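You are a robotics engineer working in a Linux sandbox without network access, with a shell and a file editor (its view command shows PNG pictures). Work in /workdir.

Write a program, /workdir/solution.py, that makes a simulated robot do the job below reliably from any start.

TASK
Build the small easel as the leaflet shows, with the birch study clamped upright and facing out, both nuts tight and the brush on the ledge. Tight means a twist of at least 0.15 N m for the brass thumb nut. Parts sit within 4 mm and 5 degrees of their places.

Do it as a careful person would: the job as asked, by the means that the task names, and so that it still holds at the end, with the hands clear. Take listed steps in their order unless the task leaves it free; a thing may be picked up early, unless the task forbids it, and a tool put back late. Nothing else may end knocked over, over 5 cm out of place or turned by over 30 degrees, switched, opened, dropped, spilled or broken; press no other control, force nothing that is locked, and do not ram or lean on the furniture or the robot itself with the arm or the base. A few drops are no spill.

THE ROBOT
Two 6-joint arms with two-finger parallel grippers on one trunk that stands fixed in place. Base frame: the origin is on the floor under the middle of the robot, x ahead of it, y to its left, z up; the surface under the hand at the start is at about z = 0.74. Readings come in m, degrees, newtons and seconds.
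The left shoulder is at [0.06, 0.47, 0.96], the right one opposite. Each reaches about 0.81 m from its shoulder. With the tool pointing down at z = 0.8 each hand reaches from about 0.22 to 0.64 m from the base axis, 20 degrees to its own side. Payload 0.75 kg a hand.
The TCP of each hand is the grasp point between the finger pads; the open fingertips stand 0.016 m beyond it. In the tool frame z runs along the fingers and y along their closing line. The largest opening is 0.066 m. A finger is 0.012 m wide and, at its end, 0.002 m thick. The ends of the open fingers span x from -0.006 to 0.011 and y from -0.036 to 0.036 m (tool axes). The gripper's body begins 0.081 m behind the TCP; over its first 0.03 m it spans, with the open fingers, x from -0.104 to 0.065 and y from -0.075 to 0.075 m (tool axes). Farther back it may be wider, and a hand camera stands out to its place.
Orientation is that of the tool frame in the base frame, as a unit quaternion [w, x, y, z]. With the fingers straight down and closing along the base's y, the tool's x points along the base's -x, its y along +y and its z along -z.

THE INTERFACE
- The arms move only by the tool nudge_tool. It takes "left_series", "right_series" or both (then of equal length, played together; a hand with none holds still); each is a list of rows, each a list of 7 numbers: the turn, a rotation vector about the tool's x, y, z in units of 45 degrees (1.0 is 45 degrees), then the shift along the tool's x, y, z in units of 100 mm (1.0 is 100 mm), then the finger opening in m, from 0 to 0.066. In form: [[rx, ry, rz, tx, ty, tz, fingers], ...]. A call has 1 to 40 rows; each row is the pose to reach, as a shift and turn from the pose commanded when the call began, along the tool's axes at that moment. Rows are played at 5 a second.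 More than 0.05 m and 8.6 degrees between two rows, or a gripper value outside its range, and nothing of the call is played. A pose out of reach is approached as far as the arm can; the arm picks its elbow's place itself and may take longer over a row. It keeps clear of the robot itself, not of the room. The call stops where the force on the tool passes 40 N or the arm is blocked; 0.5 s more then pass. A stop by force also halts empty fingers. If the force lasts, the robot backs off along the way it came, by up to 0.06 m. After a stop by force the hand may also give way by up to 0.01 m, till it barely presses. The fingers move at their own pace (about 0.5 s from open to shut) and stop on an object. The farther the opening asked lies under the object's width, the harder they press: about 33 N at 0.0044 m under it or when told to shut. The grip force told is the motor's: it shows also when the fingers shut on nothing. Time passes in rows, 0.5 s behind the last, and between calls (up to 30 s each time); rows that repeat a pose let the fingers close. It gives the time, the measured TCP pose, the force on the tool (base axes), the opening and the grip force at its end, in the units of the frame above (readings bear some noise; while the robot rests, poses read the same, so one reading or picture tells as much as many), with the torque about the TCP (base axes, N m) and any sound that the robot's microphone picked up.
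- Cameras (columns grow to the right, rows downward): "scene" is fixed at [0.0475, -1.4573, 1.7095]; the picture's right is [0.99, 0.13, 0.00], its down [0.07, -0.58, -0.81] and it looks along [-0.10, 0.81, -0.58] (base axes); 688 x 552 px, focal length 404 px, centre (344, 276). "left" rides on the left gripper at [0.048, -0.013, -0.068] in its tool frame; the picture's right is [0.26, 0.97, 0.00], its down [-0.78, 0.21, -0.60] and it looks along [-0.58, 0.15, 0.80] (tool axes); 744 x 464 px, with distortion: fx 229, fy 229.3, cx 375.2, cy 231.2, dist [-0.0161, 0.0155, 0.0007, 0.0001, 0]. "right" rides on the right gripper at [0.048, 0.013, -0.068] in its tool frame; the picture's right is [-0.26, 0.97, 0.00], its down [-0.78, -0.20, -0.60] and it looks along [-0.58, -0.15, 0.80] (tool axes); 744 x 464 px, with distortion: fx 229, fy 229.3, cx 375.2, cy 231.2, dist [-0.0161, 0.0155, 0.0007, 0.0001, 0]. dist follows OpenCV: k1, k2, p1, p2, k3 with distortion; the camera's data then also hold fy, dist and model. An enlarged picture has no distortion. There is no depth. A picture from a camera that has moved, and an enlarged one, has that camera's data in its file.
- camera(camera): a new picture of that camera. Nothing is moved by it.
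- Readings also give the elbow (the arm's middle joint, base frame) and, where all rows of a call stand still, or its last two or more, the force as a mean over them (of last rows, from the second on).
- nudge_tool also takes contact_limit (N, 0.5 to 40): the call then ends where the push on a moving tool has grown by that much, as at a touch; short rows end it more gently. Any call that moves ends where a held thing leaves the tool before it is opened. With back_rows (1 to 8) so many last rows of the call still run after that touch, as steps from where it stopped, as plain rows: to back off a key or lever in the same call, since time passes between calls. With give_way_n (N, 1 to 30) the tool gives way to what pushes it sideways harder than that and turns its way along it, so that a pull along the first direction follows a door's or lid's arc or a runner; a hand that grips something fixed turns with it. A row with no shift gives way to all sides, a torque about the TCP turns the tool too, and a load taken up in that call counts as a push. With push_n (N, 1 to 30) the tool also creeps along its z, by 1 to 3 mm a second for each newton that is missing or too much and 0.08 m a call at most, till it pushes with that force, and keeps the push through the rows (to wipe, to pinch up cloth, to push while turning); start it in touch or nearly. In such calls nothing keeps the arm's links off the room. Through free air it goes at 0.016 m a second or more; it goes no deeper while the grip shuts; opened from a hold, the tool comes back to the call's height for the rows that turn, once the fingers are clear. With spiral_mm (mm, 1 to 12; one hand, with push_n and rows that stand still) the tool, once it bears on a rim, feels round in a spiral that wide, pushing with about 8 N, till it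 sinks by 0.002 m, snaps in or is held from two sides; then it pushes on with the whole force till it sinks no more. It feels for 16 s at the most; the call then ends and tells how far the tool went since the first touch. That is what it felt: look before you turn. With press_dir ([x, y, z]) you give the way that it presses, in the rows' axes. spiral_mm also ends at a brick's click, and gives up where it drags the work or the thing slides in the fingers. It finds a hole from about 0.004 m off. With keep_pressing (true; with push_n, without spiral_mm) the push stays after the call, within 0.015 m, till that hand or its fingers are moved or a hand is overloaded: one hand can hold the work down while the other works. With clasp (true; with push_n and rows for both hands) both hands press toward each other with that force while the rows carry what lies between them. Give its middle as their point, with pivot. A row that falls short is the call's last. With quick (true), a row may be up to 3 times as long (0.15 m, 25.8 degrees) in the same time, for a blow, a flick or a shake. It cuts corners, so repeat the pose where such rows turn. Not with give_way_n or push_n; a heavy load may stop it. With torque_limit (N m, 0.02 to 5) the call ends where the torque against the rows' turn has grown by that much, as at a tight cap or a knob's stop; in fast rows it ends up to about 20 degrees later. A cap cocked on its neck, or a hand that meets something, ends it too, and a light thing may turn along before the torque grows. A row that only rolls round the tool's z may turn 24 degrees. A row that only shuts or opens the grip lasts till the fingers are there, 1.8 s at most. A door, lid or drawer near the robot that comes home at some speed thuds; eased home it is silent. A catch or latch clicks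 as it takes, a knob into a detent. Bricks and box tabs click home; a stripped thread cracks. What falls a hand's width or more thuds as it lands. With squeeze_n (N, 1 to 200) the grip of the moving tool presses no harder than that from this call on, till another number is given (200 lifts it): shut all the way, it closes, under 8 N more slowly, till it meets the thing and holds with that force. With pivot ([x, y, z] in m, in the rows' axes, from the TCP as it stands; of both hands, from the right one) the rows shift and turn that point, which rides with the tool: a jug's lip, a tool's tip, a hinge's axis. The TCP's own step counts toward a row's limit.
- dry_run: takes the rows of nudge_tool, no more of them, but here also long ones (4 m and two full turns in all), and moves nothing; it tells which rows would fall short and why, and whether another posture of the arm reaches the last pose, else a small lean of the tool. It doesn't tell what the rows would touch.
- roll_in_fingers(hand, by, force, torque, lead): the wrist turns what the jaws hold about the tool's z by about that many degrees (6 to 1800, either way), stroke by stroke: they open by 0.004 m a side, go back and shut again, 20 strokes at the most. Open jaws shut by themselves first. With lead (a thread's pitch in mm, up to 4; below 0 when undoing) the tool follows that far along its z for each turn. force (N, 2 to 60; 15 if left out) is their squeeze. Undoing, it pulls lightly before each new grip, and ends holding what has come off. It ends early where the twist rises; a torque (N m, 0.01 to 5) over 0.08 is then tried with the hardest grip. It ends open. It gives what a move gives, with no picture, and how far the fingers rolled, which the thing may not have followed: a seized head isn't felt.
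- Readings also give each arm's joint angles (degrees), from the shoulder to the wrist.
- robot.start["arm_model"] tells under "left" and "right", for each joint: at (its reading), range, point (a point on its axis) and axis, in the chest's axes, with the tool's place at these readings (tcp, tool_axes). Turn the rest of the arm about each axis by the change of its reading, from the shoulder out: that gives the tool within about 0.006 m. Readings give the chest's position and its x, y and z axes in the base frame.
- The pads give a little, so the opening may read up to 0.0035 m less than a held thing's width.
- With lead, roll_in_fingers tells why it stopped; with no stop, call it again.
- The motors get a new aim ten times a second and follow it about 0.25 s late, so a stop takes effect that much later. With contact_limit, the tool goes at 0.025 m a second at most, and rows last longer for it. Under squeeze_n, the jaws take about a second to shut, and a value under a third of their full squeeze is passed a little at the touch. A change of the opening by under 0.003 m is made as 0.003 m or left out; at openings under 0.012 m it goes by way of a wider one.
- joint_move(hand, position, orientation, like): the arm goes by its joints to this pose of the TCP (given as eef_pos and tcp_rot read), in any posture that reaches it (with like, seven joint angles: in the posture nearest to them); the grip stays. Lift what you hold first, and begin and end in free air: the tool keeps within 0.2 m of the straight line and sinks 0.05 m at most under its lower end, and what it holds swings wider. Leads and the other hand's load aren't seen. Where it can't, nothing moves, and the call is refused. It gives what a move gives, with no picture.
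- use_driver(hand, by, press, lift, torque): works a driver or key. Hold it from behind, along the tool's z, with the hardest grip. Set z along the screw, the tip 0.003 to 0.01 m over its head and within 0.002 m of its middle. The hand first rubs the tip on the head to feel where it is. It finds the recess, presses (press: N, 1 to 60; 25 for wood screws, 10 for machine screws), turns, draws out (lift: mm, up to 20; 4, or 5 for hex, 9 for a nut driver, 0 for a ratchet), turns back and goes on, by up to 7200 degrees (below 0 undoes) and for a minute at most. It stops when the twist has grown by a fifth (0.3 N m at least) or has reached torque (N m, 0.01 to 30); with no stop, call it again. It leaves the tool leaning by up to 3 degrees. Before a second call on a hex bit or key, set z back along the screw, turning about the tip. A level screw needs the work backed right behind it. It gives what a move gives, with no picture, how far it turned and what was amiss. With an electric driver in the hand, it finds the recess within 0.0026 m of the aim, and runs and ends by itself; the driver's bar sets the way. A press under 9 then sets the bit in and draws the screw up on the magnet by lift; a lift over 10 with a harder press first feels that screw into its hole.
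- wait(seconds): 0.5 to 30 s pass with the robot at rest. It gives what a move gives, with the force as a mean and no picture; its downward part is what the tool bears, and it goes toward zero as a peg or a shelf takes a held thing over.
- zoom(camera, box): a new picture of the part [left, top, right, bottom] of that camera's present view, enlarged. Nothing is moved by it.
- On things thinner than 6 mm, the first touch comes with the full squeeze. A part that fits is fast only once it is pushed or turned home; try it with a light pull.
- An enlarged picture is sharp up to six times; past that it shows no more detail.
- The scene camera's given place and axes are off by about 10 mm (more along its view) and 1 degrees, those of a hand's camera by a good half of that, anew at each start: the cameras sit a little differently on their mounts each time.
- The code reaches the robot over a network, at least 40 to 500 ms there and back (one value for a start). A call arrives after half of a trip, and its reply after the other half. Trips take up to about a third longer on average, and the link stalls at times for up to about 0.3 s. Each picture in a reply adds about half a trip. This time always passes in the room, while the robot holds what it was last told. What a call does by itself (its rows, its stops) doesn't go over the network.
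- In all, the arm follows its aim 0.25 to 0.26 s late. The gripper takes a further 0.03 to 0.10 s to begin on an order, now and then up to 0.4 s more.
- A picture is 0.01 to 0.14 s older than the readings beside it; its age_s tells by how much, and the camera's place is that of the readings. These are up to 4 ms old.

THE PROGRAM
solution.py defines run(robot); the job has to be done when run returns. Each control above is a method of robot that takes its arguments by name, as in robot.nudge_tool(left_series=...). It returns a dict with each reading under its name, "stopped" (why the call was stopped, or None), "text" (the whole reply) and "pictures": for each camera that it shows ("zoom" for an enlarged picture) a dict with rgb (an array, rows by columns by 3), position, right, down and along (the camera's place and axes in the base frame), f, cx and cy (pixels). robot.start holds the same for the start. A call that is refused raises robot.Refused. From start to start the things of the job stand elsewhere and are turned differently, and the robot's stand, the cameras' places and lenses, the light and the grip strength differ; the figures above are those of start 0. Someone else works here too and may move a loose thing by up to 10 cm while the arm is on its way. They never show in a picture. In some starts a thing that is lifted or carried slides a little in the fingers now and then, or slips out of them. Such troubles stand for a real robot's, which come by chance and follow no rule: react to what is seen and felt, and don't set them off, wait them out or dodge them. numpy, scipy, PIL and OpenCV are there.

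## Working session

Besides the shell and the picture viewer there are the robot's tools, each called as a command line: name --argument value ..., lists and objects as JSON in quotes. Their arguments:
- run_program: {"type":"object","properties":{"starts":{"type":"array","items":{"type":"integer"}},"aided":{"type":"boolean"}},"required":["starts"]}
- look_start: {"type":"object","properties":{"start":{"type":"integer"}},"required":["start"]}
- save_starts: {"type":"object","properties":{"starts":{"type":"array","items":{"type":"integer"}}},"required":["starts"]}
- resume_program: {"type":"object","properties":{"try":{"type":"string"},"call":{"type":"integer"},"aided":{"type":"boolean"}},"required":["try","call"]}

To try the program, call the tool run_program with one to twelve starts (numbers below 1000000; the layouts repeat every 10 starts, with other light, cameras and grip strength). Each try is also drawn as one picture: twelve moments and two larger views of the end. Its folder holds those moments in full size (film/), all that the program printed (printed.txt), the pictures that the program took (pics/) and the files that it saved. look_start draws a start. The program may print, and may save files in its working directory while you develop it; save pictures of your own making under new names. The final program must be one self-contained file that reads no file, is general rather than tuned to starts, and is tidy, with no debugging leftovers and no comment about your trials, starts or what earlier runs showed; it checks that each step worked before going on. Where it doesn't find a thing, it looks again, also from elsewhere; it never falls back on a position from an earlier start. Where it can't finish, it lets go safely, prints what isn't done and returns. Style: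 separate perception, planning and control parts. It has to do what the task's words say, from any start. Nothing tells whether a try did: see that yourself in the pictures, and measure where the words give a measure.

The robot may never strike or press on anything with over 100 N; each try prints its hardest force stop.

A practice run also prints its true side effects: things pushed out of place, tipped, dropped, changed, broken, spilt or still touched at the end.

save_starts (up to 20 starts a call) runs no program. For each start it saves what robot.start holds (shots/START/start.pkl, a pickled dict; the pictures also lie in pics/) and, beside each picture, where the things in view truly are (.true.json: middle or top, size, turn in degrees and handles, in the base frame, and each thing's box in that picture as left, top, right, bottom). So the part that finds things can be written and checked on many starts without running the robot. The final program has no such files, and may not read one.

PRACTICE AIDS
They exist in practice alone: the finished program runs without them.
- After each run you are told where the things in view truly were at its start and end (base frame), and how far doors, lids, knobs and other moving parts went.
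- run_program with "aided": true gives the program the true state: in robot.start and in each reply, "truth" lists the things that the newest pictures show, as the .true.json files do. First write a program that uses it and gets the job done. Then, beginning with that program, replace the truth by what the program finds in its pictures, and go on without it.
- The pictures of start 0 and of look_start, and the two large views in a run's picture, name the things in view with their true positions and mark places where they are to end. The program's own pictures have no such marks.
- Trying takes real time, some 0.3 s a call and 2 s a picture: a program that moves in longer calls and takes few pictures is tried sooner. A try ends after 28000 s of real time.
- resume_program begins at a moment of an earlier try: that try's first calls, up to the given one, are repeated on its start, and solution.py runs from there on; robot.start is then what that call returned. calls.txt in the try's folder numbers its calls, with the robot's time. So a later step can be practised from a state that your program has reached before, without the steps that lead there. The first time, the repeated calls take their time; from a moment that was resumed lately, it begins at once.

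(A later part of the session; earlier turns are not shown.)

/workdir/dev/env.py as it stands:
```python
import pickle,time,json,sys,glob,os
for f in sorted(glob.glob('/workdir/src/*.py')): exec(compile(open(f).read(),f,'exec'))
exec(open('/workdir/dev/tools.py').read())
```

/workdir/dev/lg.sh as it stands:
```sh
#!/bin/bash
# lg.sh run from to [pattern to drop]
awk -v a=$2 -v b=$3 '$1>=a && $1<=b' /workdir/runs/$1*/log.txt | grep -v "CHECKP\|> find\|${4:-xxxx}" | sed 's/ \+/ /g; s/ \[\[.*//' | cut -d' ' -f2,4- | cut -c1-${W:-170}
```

```bash
cd /workdir; cat src/f_*.py; cat dev/t57.py
```

```text
# ============================================================================
# PERCEPTION 2: keeping track of the parts and of the arms' own errors
# ============================================================================

JOINT_ERROR = np.array([0.8, 0.8, 0.8, 2.0, 1.5, 2.0])
WOBBLE = spread(0.35, 0.08)
FIT_FLOOR = spread(0.12, 0.07)


class Tracker:
    """A Kalman filter over a tree of poses. Each arm is a chain of root, joints, tool (named by its side)
    and camera. A part hangs on the room, on the base or on the tool that holds it."""

    def __init__(self, chest):
        self.parent, self.local, self.slot, self.lever, self.lost = {}, {}, {}, {}, {}
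        self.covariance = np.zeros((0, 0))
        self.readings = {side: np.zeros(6) for side in SIDES}
        self.offsets = {side: np.zeros(6) for side in SIDES}
        self.opening = {side: FULLY_OPEN for side in SIDES}
        self.add("trunk", "room", shift(*chest), spread((0.1, 0.1, 8), 0.05))
        for side in SIDES:
            self.add(side + " root", "trunk", SHOULDERS[side], spread(3, 0.25))
            self.add(side + " joints", side + " root", np.eye(4), np.diag(np.radians(JOINT_ERROR) ** 2))
            self.add(side, side + " joints", np.eye(4), WOBBLE)
            self.add(side + " camera", side, MOUNTS[side], spread((3.5, 3.5, 6), 0.6))

    def add(self, name, parent, local, covariance):
        """Enters a pose, and forgets what was known of it."""
        if name not in self.slot:
            self.slot[name] = slice(len(self.covariance), len(self.covariance) + 6)
            self.covariance = np.pad(self.covariance, (0, 6))
        slot = self.slot[name]
        self.covariance[slot], self.covariance[:, slot] = 0, 0
        self.covariance[slot, slot] = covariance
        self.parent[name], self.local[name] = parent, local
        self.lost.pop(name, None)

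    def forget(self, name):
        """A part is not where it was. The easel counts as in the way there till it has been found."""
        if self.knows(name):
            self.lost[name] = self.place(name)
            if name != "base":
                del self.parent[name]

    def knows(self, name):
        return name in self.parent and name not in self.lost

    def parts(self):
        return [name for name in self.parent if kind(name) in SHAPES]

    def children(self, parent):
        return [name for name in self.parts() if self.parent[name] == parent]

    def held(self, side):
        return next(iter(self.children(side)), None)

    def place(self, name):
        return np.eye(4) if name == "room" else self.place(self.parent[name]) @ self.local[name]

    def angles(self, side):
        """The true joint angles."""
        return self.readings[side] + self.offsets[side]

    def linkage(self, side):
        return Linkage(self.place(side + " root"))

    def slope(self, name):
        """The twist of a pose for each error in the filter."""
        if name == "room":
            return np.zeros((6, len(self.covariance)))
        slope = adjoint(inv(self.local[name])) @ self.slope(self.parent[name])
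        slope[:, self.slot[name]] += self.lever.get(name, np.eye(6))
        return slope

    def between(self, frame, name):
        """The pose of name in the axes of frame, and its slope."""
        relative = inv(self.place(frame)) @ self.place(name)
        return relative, self.slope(name) - adjoint(inv(relative)) @ self.slope(frame)

    def belief(self, frame, name):
        """The pose of name in the axes of frame, and its covariance."""
        relative, slope = self.between(frame, name)
        return relative, slope @ self.covariance @ slope.T

    def attach(self, name, parent):
        self.local[name], slope = self.between(parent, name)
        change = np.eye(len(self.covariance))
        change[self.slot[name]] = slope
        self.parent[name], self.covariance = parent, change @ self.covariance @ change.T

    def loosen(self, name, covariance):
        self.covariance[self.slot[name], self.slot[name]] += covariance

    def moved(self, side, readings):
        """Takes new joint readings. The tool's small unexplained error fades as the arm moves on."""
        keep, slot = np.exp(-np.sqrt(np.abs(readings - self.readings[side]).max() / 25)), self.slot[side]
        self.covariance[slot] *= keep
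        self.covariance[:, slot] *= keep
        self.loosen(side, (1 - keep ** 2) * WOBBLE)
        self.local[side], self.readings[side] = blend(np.eye(4), self.local[side], keep), readings
        self.bend(side)

    def bend(self, side):
        self.local[side + " joints"], self.lever[side + " joints"] = ARM.tool(self.angles(side)), ARM.jacobian(self.angles(side))

    def step(self, change):
        for name in self.parent:
            if name in self.lever:
                self.offsets[kind(name)] += np.degrees(change[self.slot[name]])
                self.bend(kind(name))
            else:
                self.local[name] = self.local[name] @ from_twist(change[self.slot[name]])

    def correct(self, frame, name, place, information, pull=np.zeros(6)):
        """Takes a measurement of name in the axes of frame. Its cost for a twist t
        from place is t @ information @ t / 2 - pull @ t."""
        total = np.zeros(len(self.covariance))
        for _ in range(3):
            relative, slope = self.between(frame, name)
            miss = to_twist(inv(place) @ relative) - slope @ total
            gain = self.covariance @ slope.T @ np.linalg.inv(np.eye(6) + information @ slope @ self.covariance @ slope.T)
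            change = gain @ (pull - information @ miss) - total
            self.step(change)
            total += change
        self.covariance = self.covariance - gain @ information @ slope @ self.covariance
        self.covariance = (self.covariance + self.covariance.T) / 2

    def take(self, frame, name, fit):
        """Takes a Fit, trusting it no further than FIT_FLOOR."""
        soften = np.linalg.inv(np.eye(6) + fit.information @ FIT_FLOOR)
        self.correct(frame, name, fit.place, soften @ fit.information, soften @ fit.pull)

    def assume(self, frame, name, place, covariance, axes=np.eye(4)):
        """Takes it that name lies at place, within a covariance given in axes (a pose in those of name)."""
        back = adjoint(inv(axes))
        self.correct(frame, name, place, back.T @ np.linalg.inv(covariance) @ back)


exec(open('/workdir/dev/env.py').read())
np.set_printoptions(precision=1,suppress=True,linewidth=200)
for d in sorted(glob.glob('runs/033_start6*')):
    import re
    n=[int(l.split()[0]) for l in open(d+'/log.txt') if 'STEP 17' in l][0]
    T=loadck(d[5:],n); b=inv(T.place('board'))
    print(d[-2:],'brush',(b@T.place('brush'))[:3,3]*1e3,'base',(b@T.place('base'))[:3,3]*1e3,'board',T.place('board')[:3,3]*1e3,turn_of(T.place('board')))
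```

```bash
cd /workdir; cat src/p_*.py
```

```text
# ============================================================================
# THE JOB
# ============================================================================


class Job(Handling):
    def __init__(self, robot):
        super().__init__(robot)
        self.tight = set()

    # ---- trying till it works

    @contextlib.contextmanager
    def attempt(self, action):
        """Tells the planner whether an action worked."""
        self.planner.setbacks[action] += 1
        yield
        self.planner.setbacks.clear()

    def recover(self):
        """Frees the hands that carry nothing, and makes sure of where the easel stands."""
        for side, arm in self.arms.items():
            name = self.tracker.held(side)
            if name and not arm.holds():
                self.tracker.forget(name)
            if arm.fingers == 0 and not self.tracker.held(side):
                self.let_go(side)
        if self.tracker.knows("base") and not (any(self.sight(side, "base") for side in SIDES) or self.visit("base")):
            self.tracker.forget("base")
        self.find(["base"])

    def persist(self, what, done, step, tries=14):
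        troubled, searches = False, 0
        for _ in range(tries):
            try:
                if troubled:
                    self.recover()
                troubled = False
                if done():
                    return
                step()
            except (Trouble, self.robot.Refused) as trouble:
                troubled, searches = True, searches + isinstance(trouble, Missing)
                if searches > 3:
                    raise
                print("Trying again:", trouble)
        if troubled or not done():
            raise Trouble(what)

    # ---- fitting parts

    def seat(self, side, name, step):
        tracker, seating = self.tracker, Seating(self, name, step.place)
        self.planner.tried[name].append(seating.tool(0))
        seating.run()
        if kind(name) == "nut":
            tracker.attach(name, "base")
            return
        self.let_go(side)
        tracker.add(name, "base", inv(tracker.place("base")) @ seating.place(0), shape_of(name).spread(1.5, 1.2))
        if not [watcher for watcher in SIDES if self.sight(watcher, name)] or self.planner.progress(name) != "seated":
            self.locate(name)
        if self.planner.progress(name) != "seated":
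            tracker.attach(name, "room")
            raise Trouble(f"the {name} does not sit in its place")

    def advance(self, name, steps=None):
        """Takes one step with a part towards its seat."""
        self.find(["base", name])
        held, progress = self.tracker.parent[name] in SIDES, self.planner.progress(name)
        if progress == "seated" and not held:
            return self.tracker.attach(name, "base")
        plan = self.planner.next_step(name, steps) if held else self.planner.first_step(name, steps)
        if not plan:
            self.planner.setbacks["no way"] += 1
            if not held:
                self.locate(name)
                self.eyes.rest(name)
            raise Trouble(f"there is no way to handle the {name}")
        side, grasp, step = plan
        with self.attempt(step.action if held else "pick up"):
            if held:
                {"seat": self.seat, "hand over": self.hand_over, "lay": self.lay}[step.action](side, name, step)
            else:
                (self.take if progress == "entered" else self.pick_up)(side, name, grasp)

    def fitted(self, name):
        return self.tracker.parent.get(name) == "base"

    def fit(self, name):
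        self.persist(f"the {name} is not fitted", lambda: self.fitted(name), lambda: self.advance(name))

    def screw_on(self, name):
        def step():
            if not any(map(self.tracker.held, SIDES)):
                self.easel_to_station(1.6)
            if self.fitted(name):
                Screwing(self, name).run()
                self.tight.add(name)
            else:
                self.advance(name)

        self.persist(f"the {name} is not tight", lambda: name in self.tight, step, 18)

    def make_handy(self, name):
        """Moves a nut that the finished frame would put out of reach."""
        later, lane = self.planner.foresee()

        def allowed(places, gap=0.025):
            clear = Obstacles([(SHAPES["base"], place) for place in lane[::3]]).gaps_of(shape_of(name), places) > gap
            return clear & later.handy(name, places)

        def done():
            place = self.tracker.parent.get(name) == "room" and self.tracker.place(name)
            return np.any(place) and place[2, 2] > 0.97 and allowed(place[None], 0.005)[0]

        steps = functools.partial(self.planner.lay_aside, allowed=allowed), *self.planner.ways_down()
        with contextlib.suppress(Trouble):
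            if not done():
                self.locate(name)
        with contextlib.suppress(Trouble):
            self.persist(f"the {name} is not put by", done, lambda: self.advance(name, steps), 8)
        self.put_down()

    def put_down(self):
        """Lays down what the hands hold."""
        for name in filter(None, [self.tracker.held(side) for side in SIDES]):
            self.persist(f"the {name} cannot be put down", lambda: self.tracker.parent.get(name) not in SIDES,
                         lambda: self.advance(name, self.planner.ways_down()), 5)

    # ---- dragging

    def drag(self, name, places, tolerance):
        """Drags a part through as many of some poses (in the axes of what bears it) as one grasp allows."""
        tracker = self.tracker
        bearer = tracker.parent[name]
        plan = self.planner.grasp_along(name, tracker.place(bearer) @ places)
        if not plan:
            self.planner.setbacks["no way"] += 1
            raise Trouble(f"there is no way to drag the {name}")
        side, grasp, count = plan
        with self.attempt("drag"):
            self.close_on(side, name, grasp)
            busy = [tracker.place(bearer) @ place @ grasp.poses[0] for place in places[count - 1::-3]]
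            focus = middle_of(name, tracker.place(bearer) @ places[count // 2]) + 0.05 * EZ * (name == "base")
            self.watch(OTHER[side], focus, ["base", "study"], busy + [busy[0] @ shift(z=-STAND_OFF)], distances=(0.25, 0.45), elevations=(20, 65))
            dragging = Dragging(self, side, name)
            dragging.along(places[:count], tolerance if count == len(places) else DRAGS[name].stage / 3)
            self.let_go(side)
            dragging.inspect()

    def mark_home(self):
        """Notes where the easel stands before anything is dragged."""
        self.tracker.add("home", "base", np.eye(4), spread(0.01, 0.01))
        self.tracker.attach("home", "room")

    def centre_study(self, tolerance=0.0018):
        """Slides the study along the ledge till it is in front of the mast. Till its leading edge has passed
        the far upright, it is held off the posts by a turn about the near one."""
        tracker, seat, pivot = self.tracker, SOCKETS @ FITTINGS_OF["study"].seats[0], shift(y=-POST_GAP)

        def done():
            tracker.loosen("study", SHAPES["study"].spread((0.5, 2, 0.3), 0.3))
            if not self.visit("study"):
                raise Trouble("the study is not seen")
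            return abs(tracker.local["study"][1, 3]) < tolerance

        def step():
            offset = tracker.local["study"][1, 3]
            ways = np.linspace(offset, 0, 2 + int(abs(offset) / 0.0028))[1:]
            held_off = seat @ pivot @ rz(1.1) @ inv(pivot)
            self.drag("study", np.array([(held_off if y < -0.01 else seat @ ry(1.7)) @ shift(y=y) for y in ways]), 0.0012)

        self.persist("the study is not in the middle", done, step, 8)

    def easel_to_station(self, content=0.4):
        """Drags the easel to where an arm can get right above its studs, or as near as the board allows.
        With each try, it is content with more strain."""
        tracker, planner, bounds = self.tracker, self.planner, itertools.count(content, 0.35)

        def done():
            cost = planner.nut_costs(tracker.place("base")[None])[0]
            return cost < next(bounds) or cost < 5 and len(planner.lane(tracker.place("home"), planner.nut_costs)) < 3

        def step():
            lane = planner.lane(tracker.place("home"), planner.nut_costs)
            self.drag("base", lane[len(lane) > 1:], 0.006)

        self.persist("the studs are out of reach", done, step, 8)

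    def easel_home(self):
        """Drags the easel back to where it stood. With each try, it is content with being further off."""
        tracker, bounds = self.tracker, itertools.count(0.001, 0.003)

        def done():
            far, turned = apart(tracker.place("base"), tracker.place("home"))
            return far < max(next(bounds), 0.004) and turned < 4.5

        def step():
            home = tracker.place("home")
            lane = self.planner.lane(home, lambda places: 500 * np.linalg.norm((places - home)[:, :3, 3], axis=1))
            self.drag("base", lane[len(lane) > 1:], 0.0025)

        if tracker.knows("home"):
            self.persist("the easel is not back in its place", done, step, 8)

    def try_to(self, step, *arguments):
        """Does a step on which the later ones do not depend."""
        try:
            step(*arguments)
        except Trouble as trouble:
            print("Not done:", trouble)
            self.recover()

    # ---- the order of things

    def prepare(self):
        for side in SIDES:
            self.calibrate(side)
        for side in SIDES:
            self.eyes.survey(side, [])
        self.find(["base", *LOOSE_PARTS])

    def withdraw(self):
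        for side in SIDES + SIDES[:1]:
            self.park(side)

    def steps(self):
        yield self.prepare
        for name in NUTS:
            yield functools.partial(self.make_handy, name)
        for name in FRAME:
            yield functools.partial(self.fit, name)
            if name == "study":
                yield self.mark_home
                yield self.centre_study
        yield self.easel_to_station
        for name in NUTS:
            yield functools.partial(self.screw_on, name)
        yield functools.partial(self.try_to, self.easel_home)
        yield functools.partial(self.try_to, self.centre_study, 0.0026)
        yield functools.partial(self.fit, "brush")
        yield self.withdraw

    def give_up(self):
        """Leaves things as safe and tidy as it can, and tells what is missing."""
        for step in (self.recover, self.put_down, self.easel_home, self.withdraw):
            with contextlib.suppress(Trouble, self.robot.Refused):
                step()
        missing = [name for name in (*FRAME, "brush") if not self.fitted(name)] + [name for name in NUTS if name not in self.tight]
        print("Not in place or not tight:", ", ".join(missing) or "nothing")


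def run(robot):
    job = Job(robot)
    try:
        for step in job.steps():
            step()
    except (Trouble, robot.Refused) as trouble:
        print("Not done:", trouble)
        job.give_up()
```

```bash
cd /workdir; cat src/c_*.py
```

```text
LEAN = 10.9
SOCKETS = shift(-0.0253, 0, 0.0427) @ ry(LEAN)
SOCKET_DEPTH, POST_GAP, NUT_WIDTH = 0.030, 0.070, 0.0242
BOARD_HALF = np.array([0.175, 0.370])
TABLE_TOP, BOARD_THICKNESS = 0.740, 0.011
BOARD_TOP = TABLE_TOP + BOARD_THICKNESS
IN_FRONT = shift(0.49, 0, BOARD_TOP)
BOARD_FROM_BASE, HOLDER, RESTS = shift(-0.017), shift(0.135, -0.255), shift(-0.145)
STANDS = {"study": [HOLDER], "brush": [RESTS @ shift(z=0.014), RESTS @ shift(z=0.014) @ rz(180)]}
POSTS_ACROSS = (-70, 0, 70)


def base_shape():
    shape = Shape("wood")
    for y in (107, -107):
        shape.box(span(92.3), span(12, y), (3, 29), radius=1.3, ends=(False, True)).box(span(80), span(4, y), (0, 3), edges=False)
    shape.box(span(17), span(95), (-35, 0), frame=SOCKETS).box((61, 84.5), span(96), (6.8, 24.8), ends=(False, True))
    for y in POSTS_ACROSS:
        shape.rim(rectangle(0, y, 8.35, 9.4), 0, 1, SOCKETS)
    return shape.done()


def post_shape(material, length, chamfer, inset):
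    sections = [(0, inset), (chamfer, 0), (length - 5, 0), (length, 3)]
    return Shape(material).loft([(z, *span(8 - less), *span(9 - less)) for z, less in sections])


def ledge_shape():
    shape = Shape("wood").box((-42.8, 15.1), span(105), (0, 13.5))
    for x in ((-42.8, -39.6), (-24.9, -21.9)):
        shape.box(x, span(105), (11.5, 20.5), ends=(False, True))
    for y in POSTS_ACROSS:
        shape.rim(rectangle(0, y, 8.8, 9.8), 13.5, 1).rim(rectangle(0, y, 8.8, 9.8), 0, -1)
    return shape.done()


def study_shape():
    picture = rectangle(0, 0, 56.15, 83.6)
    return Shape("any").box(span(6), span(90), (0, 125)).rim(picture, 0, 1, shift(-0.006, 0, 0.0625) @ ry(-90)).done()


def clamp_shape():
    shape = Shape("wood").box(span(28), span(25), (0, 18.6))
    for frame in (np.eye(4), rz(180)):
        shape.loft([(-6.4, 26, 28, -25, 25), (2, 19.5, 28, -25, 25)], frame, ends=(True, False))
    return shape.rim(rectangle(0, 0, 8.55, 9.6), 18.6, 1).rim(rectangle(0, 0, 8.55, 9.6), 0, -1).done()


def rail_shape():
    shape = Shape("wood").box(span(15), span(90), (0, 14))
    for z, up in ((14, 1), (0, -1)):
        shape.rim(rectangle(0, 0, 8.8, 9.8), z, up).rim(circle(4.5, 16, 70), z, up).rim(circle(4.5, 16, -70), z, up)
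    return shape.done()


def nut_shape():
    shape = Shape("brass", 0.8).rod([(5.9, 12.65), (15.4, 12.65)], slack=0.3).rod([(0, 7.6), (6.8, 7.6)])
    shape.rod([(15, 10), (16, 10)], edges=False)
    shape.rim(circle(11.55, 32), 16, 1, hole=False, bevel=1).rim(circle(12.4, 32), 5.9, -1, hole=False, slack=0.55)
    return shape.rim(circle(3.35, 12), 16, 1, bevel=2).rim(circle(7.55, 20), 0, -1, hole=False).rim(circle(3.35, 12), 0, -1, bevel=2).done()


def brush_shape():
    """Only the painted handle has edges: its sides, the ball at its butt, and the ring where the paint ends."""
    along, handle = rx(-90), [(-82, 2.9), (-76, 3.5), (-60, 4.55), (-40, 5.3), (20, 5.3), (37, 5.1)]
    shape = Shape("teal").rod(handle, along, slack=0.25).rod([(37.7, 5.3), (60, 5.3), (85, 4.5)], along, edges=False)
    for roll, side in itertools.product(range(0, 180, 30), (1, -1)):
        shape.line(ry(roll), (-1, -82.2, 0), (1, -82.2, 0), EX, EY, 2.9, side, 0.4)
    for roll in range(0, 360, 20):
        shape.line(ry(roll), (-1, 37, 5.1), (1, 37, 5.1), EZ, unit(0.1 * EY - EZ), slack=0.5)
    return shape.rod([(-85, 1), (-82, 1)], along, edges=False).done()


def with_fittings(shape):
    """Adds the study's holder and the brush's rests, which stand on the board."""
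    for side in (1, -1):
        for x in ((7, 21), (-21, -7)):
            shape.box(x, span(8, 60 * side), (0, 28), frame=HOLDER, edges=False)
        shape.box(span(13), span(4.5, 28.5 * side), (0, 17), frame=RESTS, edges=False)
    return shape.done()


def board_shape():
    return with_fittings(Shape("board", 4).box(*(span(1000 * half) for half in BOARD_HALF), (-1000 * BOARD_THICKNESS, 0)))


FITTINGS = with_fittings(Shape("wood"))
SHAPES = {
    "board": board_shape(), "base": base_shape(), "ledge": ledge_shape(), "study": study_shape(),
    "upright": post_shape("wood", 205, 3.1, 1.8).rod([(205, 2.7), (230.5, 2.7)]).rim(circle(2.2, 8), 231, 1, hole=False, slack=0.3).done(),
    "mast": post_shape("dark wood", 250, 5, 3).done(), "clamp": clamp_shape(), "rail": rail_shape(), "nut": nut_shape(), "brush": brush_shape(),
}
FRAME, NUTS = ("upright 1", "upright 2", "ledge", "mast", "study", "clamp", "rail"), ("nut 1", "nut 2")
LOOSE_PARTS = ("study", "ledge", "mast", "upright 1", "upright 2", "rail", "clamp", "brush", "nut 1", "nut 2")
WAYS_TO_LIE = {
    "base": [np.eye(4)], "brush": [np.eye(4)], "rail": [np.eye(4), ry(90)], "nut": [np.eye(4), rx(180), rx(90)],
    "upright": [ry(90), ry(90) @ rz(90)], "mast": [ry(90), ry(90) @ rz(90)], "study": [np.eye(4), ry(90), ry(-90)],
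    "ledge": [np.eye(4), rx(180), ry(90), ry(-90)], "clamp": [np.eye(4), rx(180), rx(90), ry(90)],
}


def kind(name):
    """'upright 2' is of the kind 'upright'."""
    return name.split()[0]


def shape_of(name):
    return SHAPES[kind(name)]


def laid(name, rotation, x=0.0, y=0.0):
    """The pose of a part that lies on the board, turned so and with its middle at x, y."""
    shape = shape_of(name)
    heights = (shape.point if kind(name) == "nut" else shape.corners) @ rotation[2, :3]
    middle = rotation[:3, :3] @ shape.centre
    return pose(rotation, (x - middle[0], y - middle[1], BOARD_TOP - heights.min()))


def middle_of(name, place):
    return apply(place, shape_of(name).centre)


SIDES = ("left", "right")
OTHER = {"left": "right", "right": "left"}
SHOULDERS = {"left": shift(0.06, 0.47, 0), "right": shift(0.06, -0.47, 0)}
MOUNTS = {"left": pose(turn([-31.2, -23.96, 72.41]), [0.0485, -0.0125, -0.0668]),
          "right": pose(turn([-25.71, -33.35, 100.82]), [0.0473, 0.0116, -0.0684])}
FINGER = [(-81, -21, 21, 6, 22), (-58, -27, 28, 6, 23), (-40, -23, 21, 5.5, 24), (-22, -15.4, 15.9, 3.8, 18.7), (16, -1.35, 8.55, -0.13, 1.5)]
FULLY_OPEN = 0.066
PINCH = np.array([0.003, 0, 0.014])


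def finger_section(z, opening, sign, more=0.0):
    x0, x1, y0, y1 = (np.interp(z, [row[0] for row in FINGER], [row[k] for row in FINGER]) for k in range(1, 5))
    return (z, x0 - more, x1 + more, *sorted((sign * (opening / 2 + y0 - min(more, 0.6)), sign * (opening / 2 + y1 + more))))


def finger_tips(opening):
    """The straight ends of both fingers, whose edges show how the camera is mounted."""
    shape = Shape("finger", 1)
    for sign in (1, -1):
        shape.loft([finger_section(z, 1000 * opening, sign) for z in (-22, 16)], radius=0, ends=(False, True))
    return shape.done()


@functools.lru_cache(maxsize=None)
def finger_shadows(millimetres):
    """Both fingers, a little enlarged, as they hide things from a camera."""
    shape = Shape("finger")
    for sign in (1, -1):
        for levels, more in (((-22, 16.8), 0.9), ((-36, -21), 1.5), ((-58, -33), 4), ((-81, -57), 4)):
            shape.loft([finger_section(z, millimetres, sign, more) for z in levels], radius=0, edges=False)
    return shape.box(span(24), span(75), (-100, -72), edges=False).done()


@functools.lru_cache(maxsize=None)
def finger_blocks(millimetres):
    """Both fingers in thin slices, as they collide."""
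    shape, levels = Shape("finger"), (-81, -58, -44, -30, -17, -6, 2, 8, 13, 16)
    for sign, pair in itertools.product((1, -1), zip(levels, levels[1:])):
        shape.loft([finger_section(z, millimetres, sign) for z in pair], edges=False)
    return shape.done()


def solid_boxes(*boxes):
    shape = Shape("robot")
    for x, y, z, *frame in boxes:
        shape.box(x, y, z, frame=frame[0] if frame else np.eye(4), edges=False)
    return shape.done()


def hand_shape(side):
    """The last block is the one that can meet the arm's own forearm."""
    return solid_boxes((span(22), span(75), (-100, -81)), (span(29), span(75), (-116, -100)), ((-45, 26), span(26), (-165, -105)),
                       (span(28), span(32), (-222, -160)), (span(10), span(10), (-28, -2), MOUNTS[side]),
                       ((20, 55), span(6, 1000 * MOUNTS[side][1, 3]), (-96, -80)), ((-70, -30), span(14), (-150, -118)),
                       ((-28, 23), span(23), (-17, 21), shift(-0.085, 0, -0.126) @ ry(25)))


HANDS = {side: hand_shape(side) for side in SIDES}
LINKS = {1: solid_boxes(((-30, 30), span(45), (0, 320)), ((0, 90), span(50), (270, 335))),
         2: solid_boxes((span(32), span(40), (-20, 300)))}
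```

```bash
cd /workdir; cat src/n_*.py; python dev/t57.py
```

```text
# ============================================================================
# CONTROL 2: moving about, looking, and handling a part
# ============================================================================


class Handling:
    def __init__(self, robot):
        self.robot, self.tracker = robot, Tracker(np.round(robot.start["chest position"], 3))
        self.arms = {side: Arm(robot, self.tracker, side) for side in SIDES}
        for side in SIDES:
            self.arms[side].partner = self.arms[OTHER[side]]
        self.eyes, self.planner = Eyes(robot, self.tracker), Planner(self.tracker)

    # ---- moving about

    def drive(self, side, goals, gap=-0.002):
        """Goes to the first of some postures that has a gap round it and a free way to it. Tells whether there was one."""
        for goal in goals:
            route = np.isfinite(goal).all() and self.planner.route(side, goal, gap)
            if route:
                if not self.arms[side].follow(route[0], np.interp(route[1], (0.005, FAR), (SLOW, FAST))):
                    raise Trouble(f"the {side} arm was stopped on its way")
                return True
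        return False

    def park(self, side):
        return self.drive(side, self.arms[side].solve(RESTING[side]))

    def travel(self, side, tools):
        """Goes to the first of some poses of the tool that it can, with an idle other arm sent home if that stands in the way."""
        goals, idle = self.arms[side].solve(np.array(tools)), not self.tracker.held(OTHER[side])
        if not (self.drive(side, goals) or idle and self.park(OTHER[side]) and self.drive(side, goals)):
            raise Trouble(f"the {side} arm has no free way")

    def make_way(self, side, tools):
        """Sends the other arm home if it stands near some poses of this one."""
        postures = self.arms[side].solve(np.array(tools))
        space = self.planner.space(side, self.planner.arm(OTHER[side]))
        if space.gaps(postures[np.isfinite(postures).all(axis=1)], FULLY_OPEN).min(initial=FAR) < 0.025:
            self.park(OTHER[side])

    # ---- looking

    def watch(self, side, focus, names=(), busy=(), **options):
        """Brings a camera to where it sees the named parts near a focus, clear of some poses (busy) of the other tool."""
        subjects = [(shape_of(name), self.tracker.place(name)) for name in names]
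        postures = [self.arms[OTHER[side]].solve(tool) for tool in busy]
        bodies = [body for angles in postures if np.isfinite(angles).all() for body in self.planner.arm(OTHER[side], angles)]
        return self.drive(side, self.planner.view(side, focus, subjects, busy=bodies, **options)[:5])

    def calibrate(self, side):
        self.arms[side].anchor()
        for opening in (0.03, FULLY_OPEN):
            self.arms[side].grip(opening)
            self.eyes.calibrate(side)

    def find(self, names):
        """Looks over the board, each time where it has been seen least, till the named parts are known."""
        tracker, eyes = self.tracker, self.eyes
        grid = np.stack(np.meshgrid(*(np.arange(-half, half + 0.01, 0.025) for half in BOARD_HALF + 0.025), [0.01]), -1).reshape(-1, 3)
        wants, lookers = np.ones(len(grid)), [side for side in SIDES if not tracker.held(side)]
        for count in range(16):
            missing = [name for name in names if not tracker.knows(name)]
            if not missing:
                return
            points, views = apply(tracker.place("board") if tracker.knows("board") else IN_FRONT, grid), {}
            for side in lookers:
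                if self.arms[side].fingers < FULLY_OPEN:
                    self.arms[side].grip(FULLY_OPEN)
                views[side] = self.planner.overview(side, points, wants, functools.partial(eyes.shown, side, eyes.covered(side, own=True)))
            side = max(views, key=lambda side: views[side][1])
            if self.drive(side, views[side][0][:2]) or self.park(OTHER[side]) and self.drive(side, views[side][0]):
                wants[eyes.shown(side, eyes.covered(side), apply(inv(tracker.place(side + " camera")), points))] *= 0.15
                for hint in eyes.survey(side, missing, thorough=count > 7):
                    near = np.linalg.norm(points[:, None, :2] - hint[::5, :2], axis=2).min(axis=1) < 0.04
                    wants[near] = 30 * np.median(wants) / max(1, near.sum()) ** 0.5
        missing = [name for name in names if not tracker.knows(name)]
        if missing:
            raise Missing("cannot find: " + ", ".join(missing))

    def sight(self, side, name):
        """Measures a part from where the camera is. Tells whether it was seen."""
        return name in self.eyes.look(side, [name], self.eyes.whole(name), [name])

    def visit(self, name):
        """Measures a part from a good viewpoint. Tells whether it was seen."""
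        middle, near = middle_of(name, self.tracker.place(name)), 0.1 + 0.3 * shape_of(name).size.max()
        sides = sorted(SIDES, key=lambda side: abs(SHOULDERS[side][1, 3] - middle[1]))
        return any(self.watch(side, middle, [name], distances=(near, 0.33), elevations=(20, 85)) and self.sight(side, name)
                   for side in sides if not self.tracker.held(side))

    def locate(self, name):
        """The same, but a part that is not there is forgotten."""
        if not self.visit(name):
            self.tracker.forget(name)
            raise Trouble(f"the {name} is not where it was")

    def check_hold(self, side, name):
        """Measures a held part, with the other hand's camera if its own does not show it."""
        other, middle = OTHER[side], middle_of(name, self.tracker.place(name))
        if not (self.sight(side, name) or self.watch(other, middle, [name], distances=(0.18, 0.33)) and self.sight(other, name)):
            raise Trouble(f"the {name} is not seen in the fingers")

    # ---- taking and letting go

    def reach_for(self, side, name, grasp):
        """Brings the open fingers round a part, measuring it on the way."""
        tracker, arm, planned, opening = self.tracker, self.arms[side], self.tracker.place(name), grasp.openings[0]
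        parent = tracker.parent[name]

        def target(back):
            return tracker.place(name) @ grasp.poses[0] @ shift(z=-back)

        def look_from(back):
            arm.settle(target(back), 0.004 if back > 0.03 else 0.002)
            if not self.sight(side, name) and parent == "room" and name != "base" and back > 0.03:
                self.locate(name)
                raise Trouble(f"the {name} does not show from the hand")
            if np.linalg.norm(apply(tracker.place(name) - planned, grasp.poses[0][:3, 3])) > (0.015 if parent == "room" else 0.03):
                raise Trouble(f"the {name} has moved")

        if parent not in SIDES:
            self.make_way(side, [target(0), target(STAND_OFF), shift(z=LIFT) @ target(0)])
        if arm.fingers > opening + 0.003:
            arm.grip(opening)
        far = max(self.planner.stand_off(side, target(0), opening), 0.08 * (parent in SIDES))
        near = min(far, STAND_OFF)
        self.travel(side, [target(far), target(near)])
        arm.grip(opening)
        if apart(arm.tool(), target(0))[0] > near + 0.02:
            look_from(far)
        look_from(near)
        arm.settle(target(near), 0.004, loose=target(0)[:3, 2])
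        look_from(0.02)
        if arm.settle(target(0.02), 0.002) > 0.005 or arm.settle(target(0), 0.0015) > 0.004:
            self.let_go(side, opening)
            raise Trouble(f"the fingers do not get round the {name}")

    def close_on(self, side, name, grasp):
        self.reach_for(side, name, grasp)
        if not -0.0045 < self.arms[side].grip(0) - grasp.widths[0] < 0.003:
            self.let_go(side, grasp.openings[0])
            raise Trouble(f"the fingers did not close on the {name}")

    def take(self, side, name, grasp):
        self.close_on(side, name, grasp)
        hold = hold_of(name, grasp.poses[0])
        carry = adjoint(hold @ shift(*PINCH))
        self.tracker.add(name, side, inv(hold), carry @ spread((2, 0.7, 2), (2.5, 3, 1.5)) @ carry.T)

    def let_go(self, side, opening=None):
        """Opens the fingers and draws them back. What they held stays where it is."""
        tracker, arm, name = self.tracker, self.arms[side], self.tracker.held(side)
        if arm.fingers == 0:
            arm.relax()
        if name:
            tracker.attach(name, "room")
        arm.grip(opening or opening_for(tracker.opening[side]))
        arm.line(arm.tool() @ shift(z=-self.planner.stand_off(side, arm.tool(), arm.fingers)), free=False)

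    def pick_up(self, side, name, grasp):
        """Lifts a part, and sets it down again if it does not come up as it should. The study would fall over, so it stays in the hand."""
        arm, tracker = self.arms[side], self.tracker
        self.take(side, name, grasp)
        below, hold = arm.tool(), tracker.local[name]
        try:
            if not arm.line(shift(z=LIFT) @ below):
                raise Trouble(f"the {name} did not come up")
            self.check_hold(side, name)
            if apart(tracker.local[name], hold)[1] > 20:
                raise Trouble(f"the {name} has swung in the fingers")
        except Trouble:
            if arm.holds() and name != "study":
                arm.line(below, CREEP, free=False)
                self.let_go(side)
            if not arm.holds():
                tracker.forget(name)
            raise

    def hand_over(self, side, name, step):
        self.travel(side, [step.place @ inv(self.tracker.local[name])])
        self.sight(side, name)
        self.take(OTHER[side], name, step.grasp)
        self.let_go(side)
        self.check_hold(OTHER[side], name)

    def lay(self, side, name, step):
        tracker, arm = self.tracker, self.arms[side]

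        def target(height):
            return shift(z=height) @ step.place @ inv(tracker.local[name])

        self.make_way(side, [target(0), target(LIFT), target(0) @ shift(z=-STAND_OFF)])
        self.travel(side, [target(LIFT)])
        self.eyes.look(side, ["board", name], self.eyes.whole(name, 0.1), [name])
        arm.settle(target(0.012), 0.002)
        self.sight(side, name)
        arm.line(target(-0.003), CREEP, free=False)
        self.let_go(side)
        tracker.add(name, "room", flat_near(name, tracker.place(name)), shape_of(name).spread(2, 2))
        if not self.sight(side, name):
            self.locate(name)
        self.eyes.rest(name)


60 brush [-146.    -2.     5.3] base [17.5  0.8  0.4] board [ 494.6 -114.8  751. ] [-0.   0.   0.4]
61 brush [-145.3   -0.8   15.6] base [15.  -0.9  0. ] board [433.1 -73.9 751. ] [-0.  -0.  -0.2]
62 brush [-147.4   -1.5   10.6] base [14.1 -2.  -0. ] board [493.3 -61.5 751. ] [-0.   0.   0.7]
63 brush [-146.2   -1.2   11.4] base [12.8  0.1 -0.4] board [486.1   3.3 751. ] [ 0.  -0.   1.6]
64 brush [-145.8   -0.5   14. ] base [ -82.6 -225.2    0.4] board [486.7 -20.  751. ] [ 0.  -0.   0.1]
65 brush [-144.5    0.7   17.1] base [15.3 -1.4  0.1] board [ 439.1 -123.   751. ] [ 0.   0.  -0.2]
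66 brush [-145.6   -0.6   14. ] base [15.2 -2.5 -0.1] board [545.2 -21.9 751. ] [-0.   0.  -0.1]
67 brush [-146.5   -2.    13.3] base [15.2 -0.5  0.2] board [437.1 -85.1 751. ] [ 0.  -0.  -1.2]
68 brush [-147.2   -4.9    4.1] base [17.5 -1.1 -0.2] board [484.  -17.9 751. ] [0.  0.  0.3]
69 brush [-145.3   -0.4   14.4] base [16.6 -1.4 -0. ] board [448.7 -73.8 751. ] [ 0.   0.  -0.3]
```

```bash
cd /workdir; cat src/g_*.py; cat dev/t42.py; cat dev/env.py
```

```text
# ============================================================================
# PERCEPTION 3: searching a picture for a part that lies about
# ============================================================================

CELL = 0.0025
Zone = collections.namedtuple("Zone", "corner mask")


def silhouette(picture, solids, stride=4):
    """The pixels behind which one of some solids (camera axes) lies."""
    columns, rows = (np.arange(0, size, stride) + (stride - 1) / 2 for size in picture.size)
    rays = (np.stack(np.meshgrid(columns, rows), axis=-1).reshape(-1, 2) - picture.centre) / picture.f
    mask = hidden(np.c_[rays, np.ones(len(rays))], solids).reshape(len(rows), -1).astype(np.uint8)
    mask = cv2.resize(cv2.dilate(mask, np.ones((3, 3), np.uint8)), None, fx=stride, fy=stride, interpolation=cv2.INTER_NEAREST)
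    return mask[:picture.size[1], :picture.size[0]].astype(bool)


def evidence_of(picture, name, explained):
    """How far each pixel speaks for the part's colour. Hidden and explained pixels say little."""
    material = shape_of(name).material
    if material == "any":
        value = 1 - picture.looks_like("board", picture.rgb)
    else:
        value = picture.looks_like(material, picture.rgb)
    if material not in ("any", "teal"):
        warmth, greenness = picture.hues(picture.rgb)
        light = ramp(greenness / np.maximum(warmth, 0.1), -0.08, 0.06)
        value = value * (1 - 0.7 * light if material == "dark wood" else 0.3 + 0.7 * light)
    value = np.maximum(value, 0.3 * picture.looks_like("robot", picture.rgb))
    return np.where(explained, 0.15, value).astype(np.float32)


def from_above(picture, camera, image, zone, height):
    """An image as it would lie on a level plane over a zone: rows run along y and columns along x."""
    to_camera, size = inv(camera) @ shift(*zone.corner, height), zone.mask.shape[::-1]
    lens = np.array([[picture.f, 0, picture.centre[0]], [0, picture.f, picture.centre[1]], [0, 0, 1]])
    mapping = lens @ to_camera[:3, [0, 1, 3]] @ np.diag([CELL, CELL, 1])
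    image = cv2.GaussianBlur(image, (0, 0), max(0.5, 0.4 * CELL * picture.f / abs(camera[2, 3] - height)))
    plane = cv2.warpPerspective(image, mapping, size, flags=cv2.INTER_LINEAR | cv2.WARP_INVERSE_MAP, borderValue=0.15)
    columns, rows = np.meshgrid(*map(np.arange, size))
    seen = (mapping[2, 0] * columns + mapping[2, 1] * rows + mapping[2, 2] > 0.02) & zone.mask
    return np.where(seen, plane, 0.15).astype(np.float32)


@functools.lru_cache(maxsize=None)
def footprint(part, way, yaw):
    """A template that rewards the footprint of a lying part and punishes a band round it."""
    shape, fine = SHAPES[part], 3
    half = int(np.linalg.norm(shape.size) / 2 / CELL) + 6
    inside = np.zeros((fine * (2 * half + 1),) * 2, np.uint8)
    if part == "nut":
        cv2.circle(inside, (len(inside) // 2,) * 2, int(0.45 * shape.size[0] / CELL * fine), 1, -1)
    else:
        coloured = shape.corners[:-1] if part == "brush" else shape.corners
        for corners in apply(laid(part, rz(yaw) @ WAYS_TO_LIE[part][way]), coloured):
            cv2.fillConvexPoly(inside, cv2.convexHull(np.rint(corners[:, :2] / CELL * fine + len(inside) // 2).astype(np.int32)), 1)
    away = cv2.distanceTransform(1 - inside, cv2.DIST_L2, 3) * CELL / fine
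    band = (away > 0.004) & (away < 0.011)
    template = (inside / inside.sum() - 0.7 * band / band.sum()).astype(np.float32)
    return cv2.resize(template, (2 * half + 1,) * 2, interpolation=cv2.INTER_AREA) * fine ** 2


def candidates(picture, camera, name, explained, ways, zone):
    """Poses in the room at which the part may lie, in one of its first few ways. The best come first."""
    part, evidence, found = kind(name), evidence_of(picture, name, explained), []
    count = 1 if part == "nut" else 4 * int(max(9, 90 * SHAPES[part].size.max()))
    for number, way in enumerate(WAYS_TO_LIE[part][:ways]):
        raised = 0.006 * (part == "brush")
        height = 2 * (middle_of(part, laid(part, way))[2] - BOARD_TOP)
        low, high = (from_above(picture, camera, evidence, zone, BOARD_TOP + raised + share * height) for share in (0.2, 0.6))
        plane, peaks = np.minimum(low, high), []
        for yaw in np.arange(count) * 360 / count:
            score = cv2.filter2D(plane, -1, footprint(part, number, yaw), borderType=cv2.BORDER_CONSTANT)
            for _ in range(3):
                _, best, _, cell = cv2.minMaxLoc(score)
                peaks.append((best, yaw, zone.corner + CELL * np.array(cell)))
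                cv2.circle(score, cell, 10, 0, -1)
        kept = []
        for best, yaw, spot in sorted(peaks, key=lambda peak: -peak[0]):
            if best > 0.42 and all(np.linalg.norm(spot - other) > 0.04 or abs(wrap(yaw - turned)) > 50 for _, turned, other in kept):
                kept.append((best, yaw, spot))
        found += [(best, shift(z=raised) @ laid(part, rz(yaw) @ way, *spot)) for best, yaw, spot in kept]
    return [place for _, place in sorted(found, key=lambda entry: -entry[0])]


def zone_over(board, margin):
    """The search cells on a board's pose and up to margin round it."""
    half = np.abs(board[:2, :2]) @ (BOARD_HALF + margin)
    cells = np.stack(np.meshgrid(*(np.arange(-size, size, CELL) for size in half)), axis=-1)
    return Zone(board[:2, 3] - half, np.all(np.abs(cells @ board[:2, :2]) < BOARD_HALF + margin, axis=-1))


def leaning_nuts(place):
    """A nut that rolled off the board's edge may lean any way."""
    middle = middle_of("nut", place)
    turns = [rz(yaw) @ ry(tilt) for tilt in (30, 55, 80, 105, 130) for yaw in range(0, 360, 30)] + [rx(180)]
    return [pose(rotation, middle - 0.003 * EZ) @ shift(*-SHAPES["nut"].centre) for rotation in turns]


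def flat_near(name, place):
    """The nearest pose in which the part lies flat on the board."""
    up = place[2, :3]
    on_rim = kind(name) == "nut" and abs(up[2]) < 0.7
    axis = place[:3, :3] @ unit(up * ((1, 1, 0) if on_rim else np.abs(up) == np.abs(up).max()))
    level = turn(unit(np.cross(axis, EZ)) * angle_between(axis, EZ)) @ place
    return laid(name, level, *middle_of(name, place)[:2])


exec(open('/workdir/dev/env.py').read())
T=loadck(sys.argv[1],int(sys.argv[2])); P=Planner(T); name=sys.argv[3]
np.set_printoptions(precision=4); pl=T.place(name); print(pl.round(4),middle_of(name,pl)); print('board',T.place('board')[:3,3])
g=grasps_of(kind(name)); print(len(g))
for side in SIDES:
    t=time.time(); c=P.costs(side,name,g,[pl])[:,0]; print(side,np.isfinite(c).sum(),c.min(),time.time()-t)
    tools=pl@g.poses; q=T.linkage(side).solve(tools); ok=np.isfinite(q).all(axis=1); print(' reach',ok.sum())
    for b in P.scenery((name,)):
        sp=Space(T.linkage(side),side,[b]); gp=sp.gaps(q[ok],g.openings[ok],.01) if ok.any() else np.zeros(0); n=[k for k in T.parts() if shape_of(k) is b[0] and np.allclose(T.place(k),b[1])]
        if len(gp) and gp.min()<.002: print('  ',n,(gp>.002).sum(),gp.max().round(4))
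t=time.time(); r=P.first_step(name); print(r and (r[0],r[2].action,r[2].cost),time.time()-t)
import pickle,time,json,sys,glob,os
for f in sorted(glob.glob('/workdir/src/*.py')): exec(compile(open(f).read(),f,'exec'))
exec(open('/workdir/dev/tools.py').read())
```

```bash
cd /workdir; W=170 dev/lg.sh 033_start69 425 460; cat runs/033_start69/printed.txt | head -20; cat dev/ed.py; cat dev/build.py
```

```text
425 see 425 left mast 0.73/97 upright 1 0.82/51 upright 2 0.58/49 rail 0.68/261
425 * rail offs [-0.3 0.1 0. -1. 0.1 0.4] turn [-0.2 0.1 0.3] doubt 1.01 pinch [-0.2 24.9 6.2] z [ 0.1 -57.3 0. ]
425 > let_go right
427 grip right 41.8 -> 42.0 0.0
428 move right 95mm contact err [-0.5 -1.2 1.2] 0.3deg F [ 3.3 1.4 -2.5] w 42.0
429 see 429 left rail 0.61/309
430 see 430 right base 1.00/15 rail 0.75/156
430 = study [-0.2 0.5 0.9] [0.2 2.2 0.2]
430 = mast [-0.8 -0.4 0.2] [-0.1 1.5 0.1]
430 = upright 1 [-0.6 -0.2 0.3] [ 0. 1.4 -0.2]
430 = upright 2 [0.8 0.5 0.1] [ 0.1 -1.4 -0.1]
430 = ledge [ 0.6 -0.8 0.6] [-0.1 -0.2 -0.2]
430 = rail [-5.1 0.3 0.4] [-0. -1.5 0.2]
430 = clamp [-3.9 1.2 -0.8] [ 0. -4.6 -0.1]
430 STEP 12
430 PLAN drag base 24 [right,pinch[-72. 107. 13.] z[ 0.5 0. -0.9] y[0. 1. 0.],24] [ 422.4 -277.9 750.8]
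430 > reach_for right base pinch[-72. 107. 13.] z[ 0.5 0. -0.9] y[0. 1. 0.]
431 grip right 37.0 -> 36.9 0.1
432 move right 306mm err [-0.8 0.5 -0.2] 0.4deg F [-0.5 0. 0.7] w 36.9
432 grip right 37.0 -> 36.9 0.2
433 see 433 right base 0.60/371
434 move right 30mm err [-1.2 0.6 -0.9] 0.4deg F [-3.1 -6.4 2.1] w 36.9
435 see 435 right BAD-base 0.54/336
436 move right 20mm err [-0.2 0.6 1.1] 0.3deg F [-2.6 -5. 2.4] w 36.9
437 grip right 0.0 -> 23.7 32.2
437 > watch left [ 0.4 -0.2 0.8] [base,study]
438 move left 213mm err [-0.3 1. -2.9] 0.7deg F [ 1. -1. -1.3] w 42.0
439 move right 35mm contact err [-4. 3.1 -0.1] 1.6deg F [ 3.4 8.9 -4.3] w 23.7
440 see 440 left BAD-base 0.48/53/s0.02 study 0.90/414
441 see 441 right BAD-base 0.55/214 study 1.00/75
441 TROUBLE the base is out of sight
441 > let_go right
443 grip right 36.7 -> 36.9 0.1
444 move right 80mm contact err [-0. 1.3 1.2] 0.2deg F [ 2.2 5.6 -1. ] w 36.9
445 see 445 left base 0.75/66
445 PLAN drag base 20 [right,pinch[-72. 107. 13.] z[ 0.5 0. -0.9] y[0. 1. 0.],20] [ 422.6 -277.9 750.8]
445 > reach_for right base pinch[-72. 107. 13.] z[ 0.5 0. -0.9] y[0. 1. 0.]
445 > park left
446 move left 511mm err [ 0.8 -1.6 0.6] 0.2deg F [ 3.2 -0.9 1.6] w 42.0
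447 move right 33mm err [ 1.8 0.5 -1.3] 0.3deg F [-0.6 0.4 1.6] w 36.9
448 grip right 37.0 -> 36.9 0.0
449 see 449 right base 0.61/368
450 move right 28mm err [0.2 1.2 0.3] 0.2deg F [-2.1 -3.3 2.4] w 36.9
451 see 451 right base 0.56/312
452 move right 20mm err [ 0.7 -0.1 0.2] 0.1deg F [-2.9 -5.1 3. ] w 36.9
453 grip right 0.0 -> 23.7 33.1
453 > watch left [ 0.4 -0.2 0.8] [base,study]
454 move left 448mm err [-0.7 0.3 0.1] 0.3deg F [-2.3 4.8 -0.3] w 42.0
455 move right 35mm contact err [-0.8 0.3 -0. ] 1.1deg F [ 2.2 10.3 -2.4] w 23.7
456 see 456 left base 1.00/102 study 0.92/210
457 see 457 right base 0.57/214 study 1.00/72
457 * drag base [ 445.9 -132. 751.3] yaw 1.8 wrist -2.7 friction 6.6 study [-36.6 1.5 59.7] [0.4 2.3 0.2]
458 move right 35mm contact err [-2. 2. 0.2] 1.1deg F [ 1.4 6.8 -4.1] w 23.7
459 see 459 left base 0.82/193 study 0.99/262
460 see 460 right base 0.57/215 study 0.99/74
460 * drag base [ 442. -166.3 751.1] yaw 0.9 wrist -3.8 friction 7.3 study [-35.7 1.5 59.5] [0.3 1.8 0. ]
Trying again: the base is out of sight
calls 849 clock 1547.6 real 2114 cpu 91
def sub(f,old,new,count=1):
    import glob
    p=glob.glob('/workdir/src/'+f+'*.py')[0] if '/' not in f else f; s=open(p).read()
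    assert old in s,(f,old[:60]); open(p,'w').write(s.replace(old,new) if count==0 else s.replace(old,new,count))
def cut(f,a,b,new):
    import glob
    p=glob.glob('/workdir/src/'+f+'*.py')[0] if '/' not in f else f; s=open(p).read()
    i=s.index(a); j=s.index(b,i+1) if b else len(s); open(p,'w').write(s[:i]+new+s[j:])
"""build.py [final] [until=N] [resume=runs/X/ckN.pkl] [exp=file]"""
import sys,glob,base64,zlib
a=dict(x.split('=') if '=' in x else (x,1) for x in sys.argv[1:])
s=''.join(open(f).read() for f in sorted(glob.glob('/workdir/src/*.py')))
if 'final' not in a:
    s+='\nUNTIL=%s; KEEP=True\nRESUME=%r\n'%(a.get('until',99),base64.b64encode(zlib.compress(open(a['resume'],'rb').read())).decode() if 'resume' in a else '')
    s+='GIVE=%r\n'%('give' in a)+open('/workdir/dev/hooks.py').read()
    if 'exp' in a: s+=open(a['exp']).read()
compile(s,'solution.py','exec'); open('/workdir/solution.py','w').write(s.rstrip()+'\n'); print(len(s.split('\n')),'lines')
```

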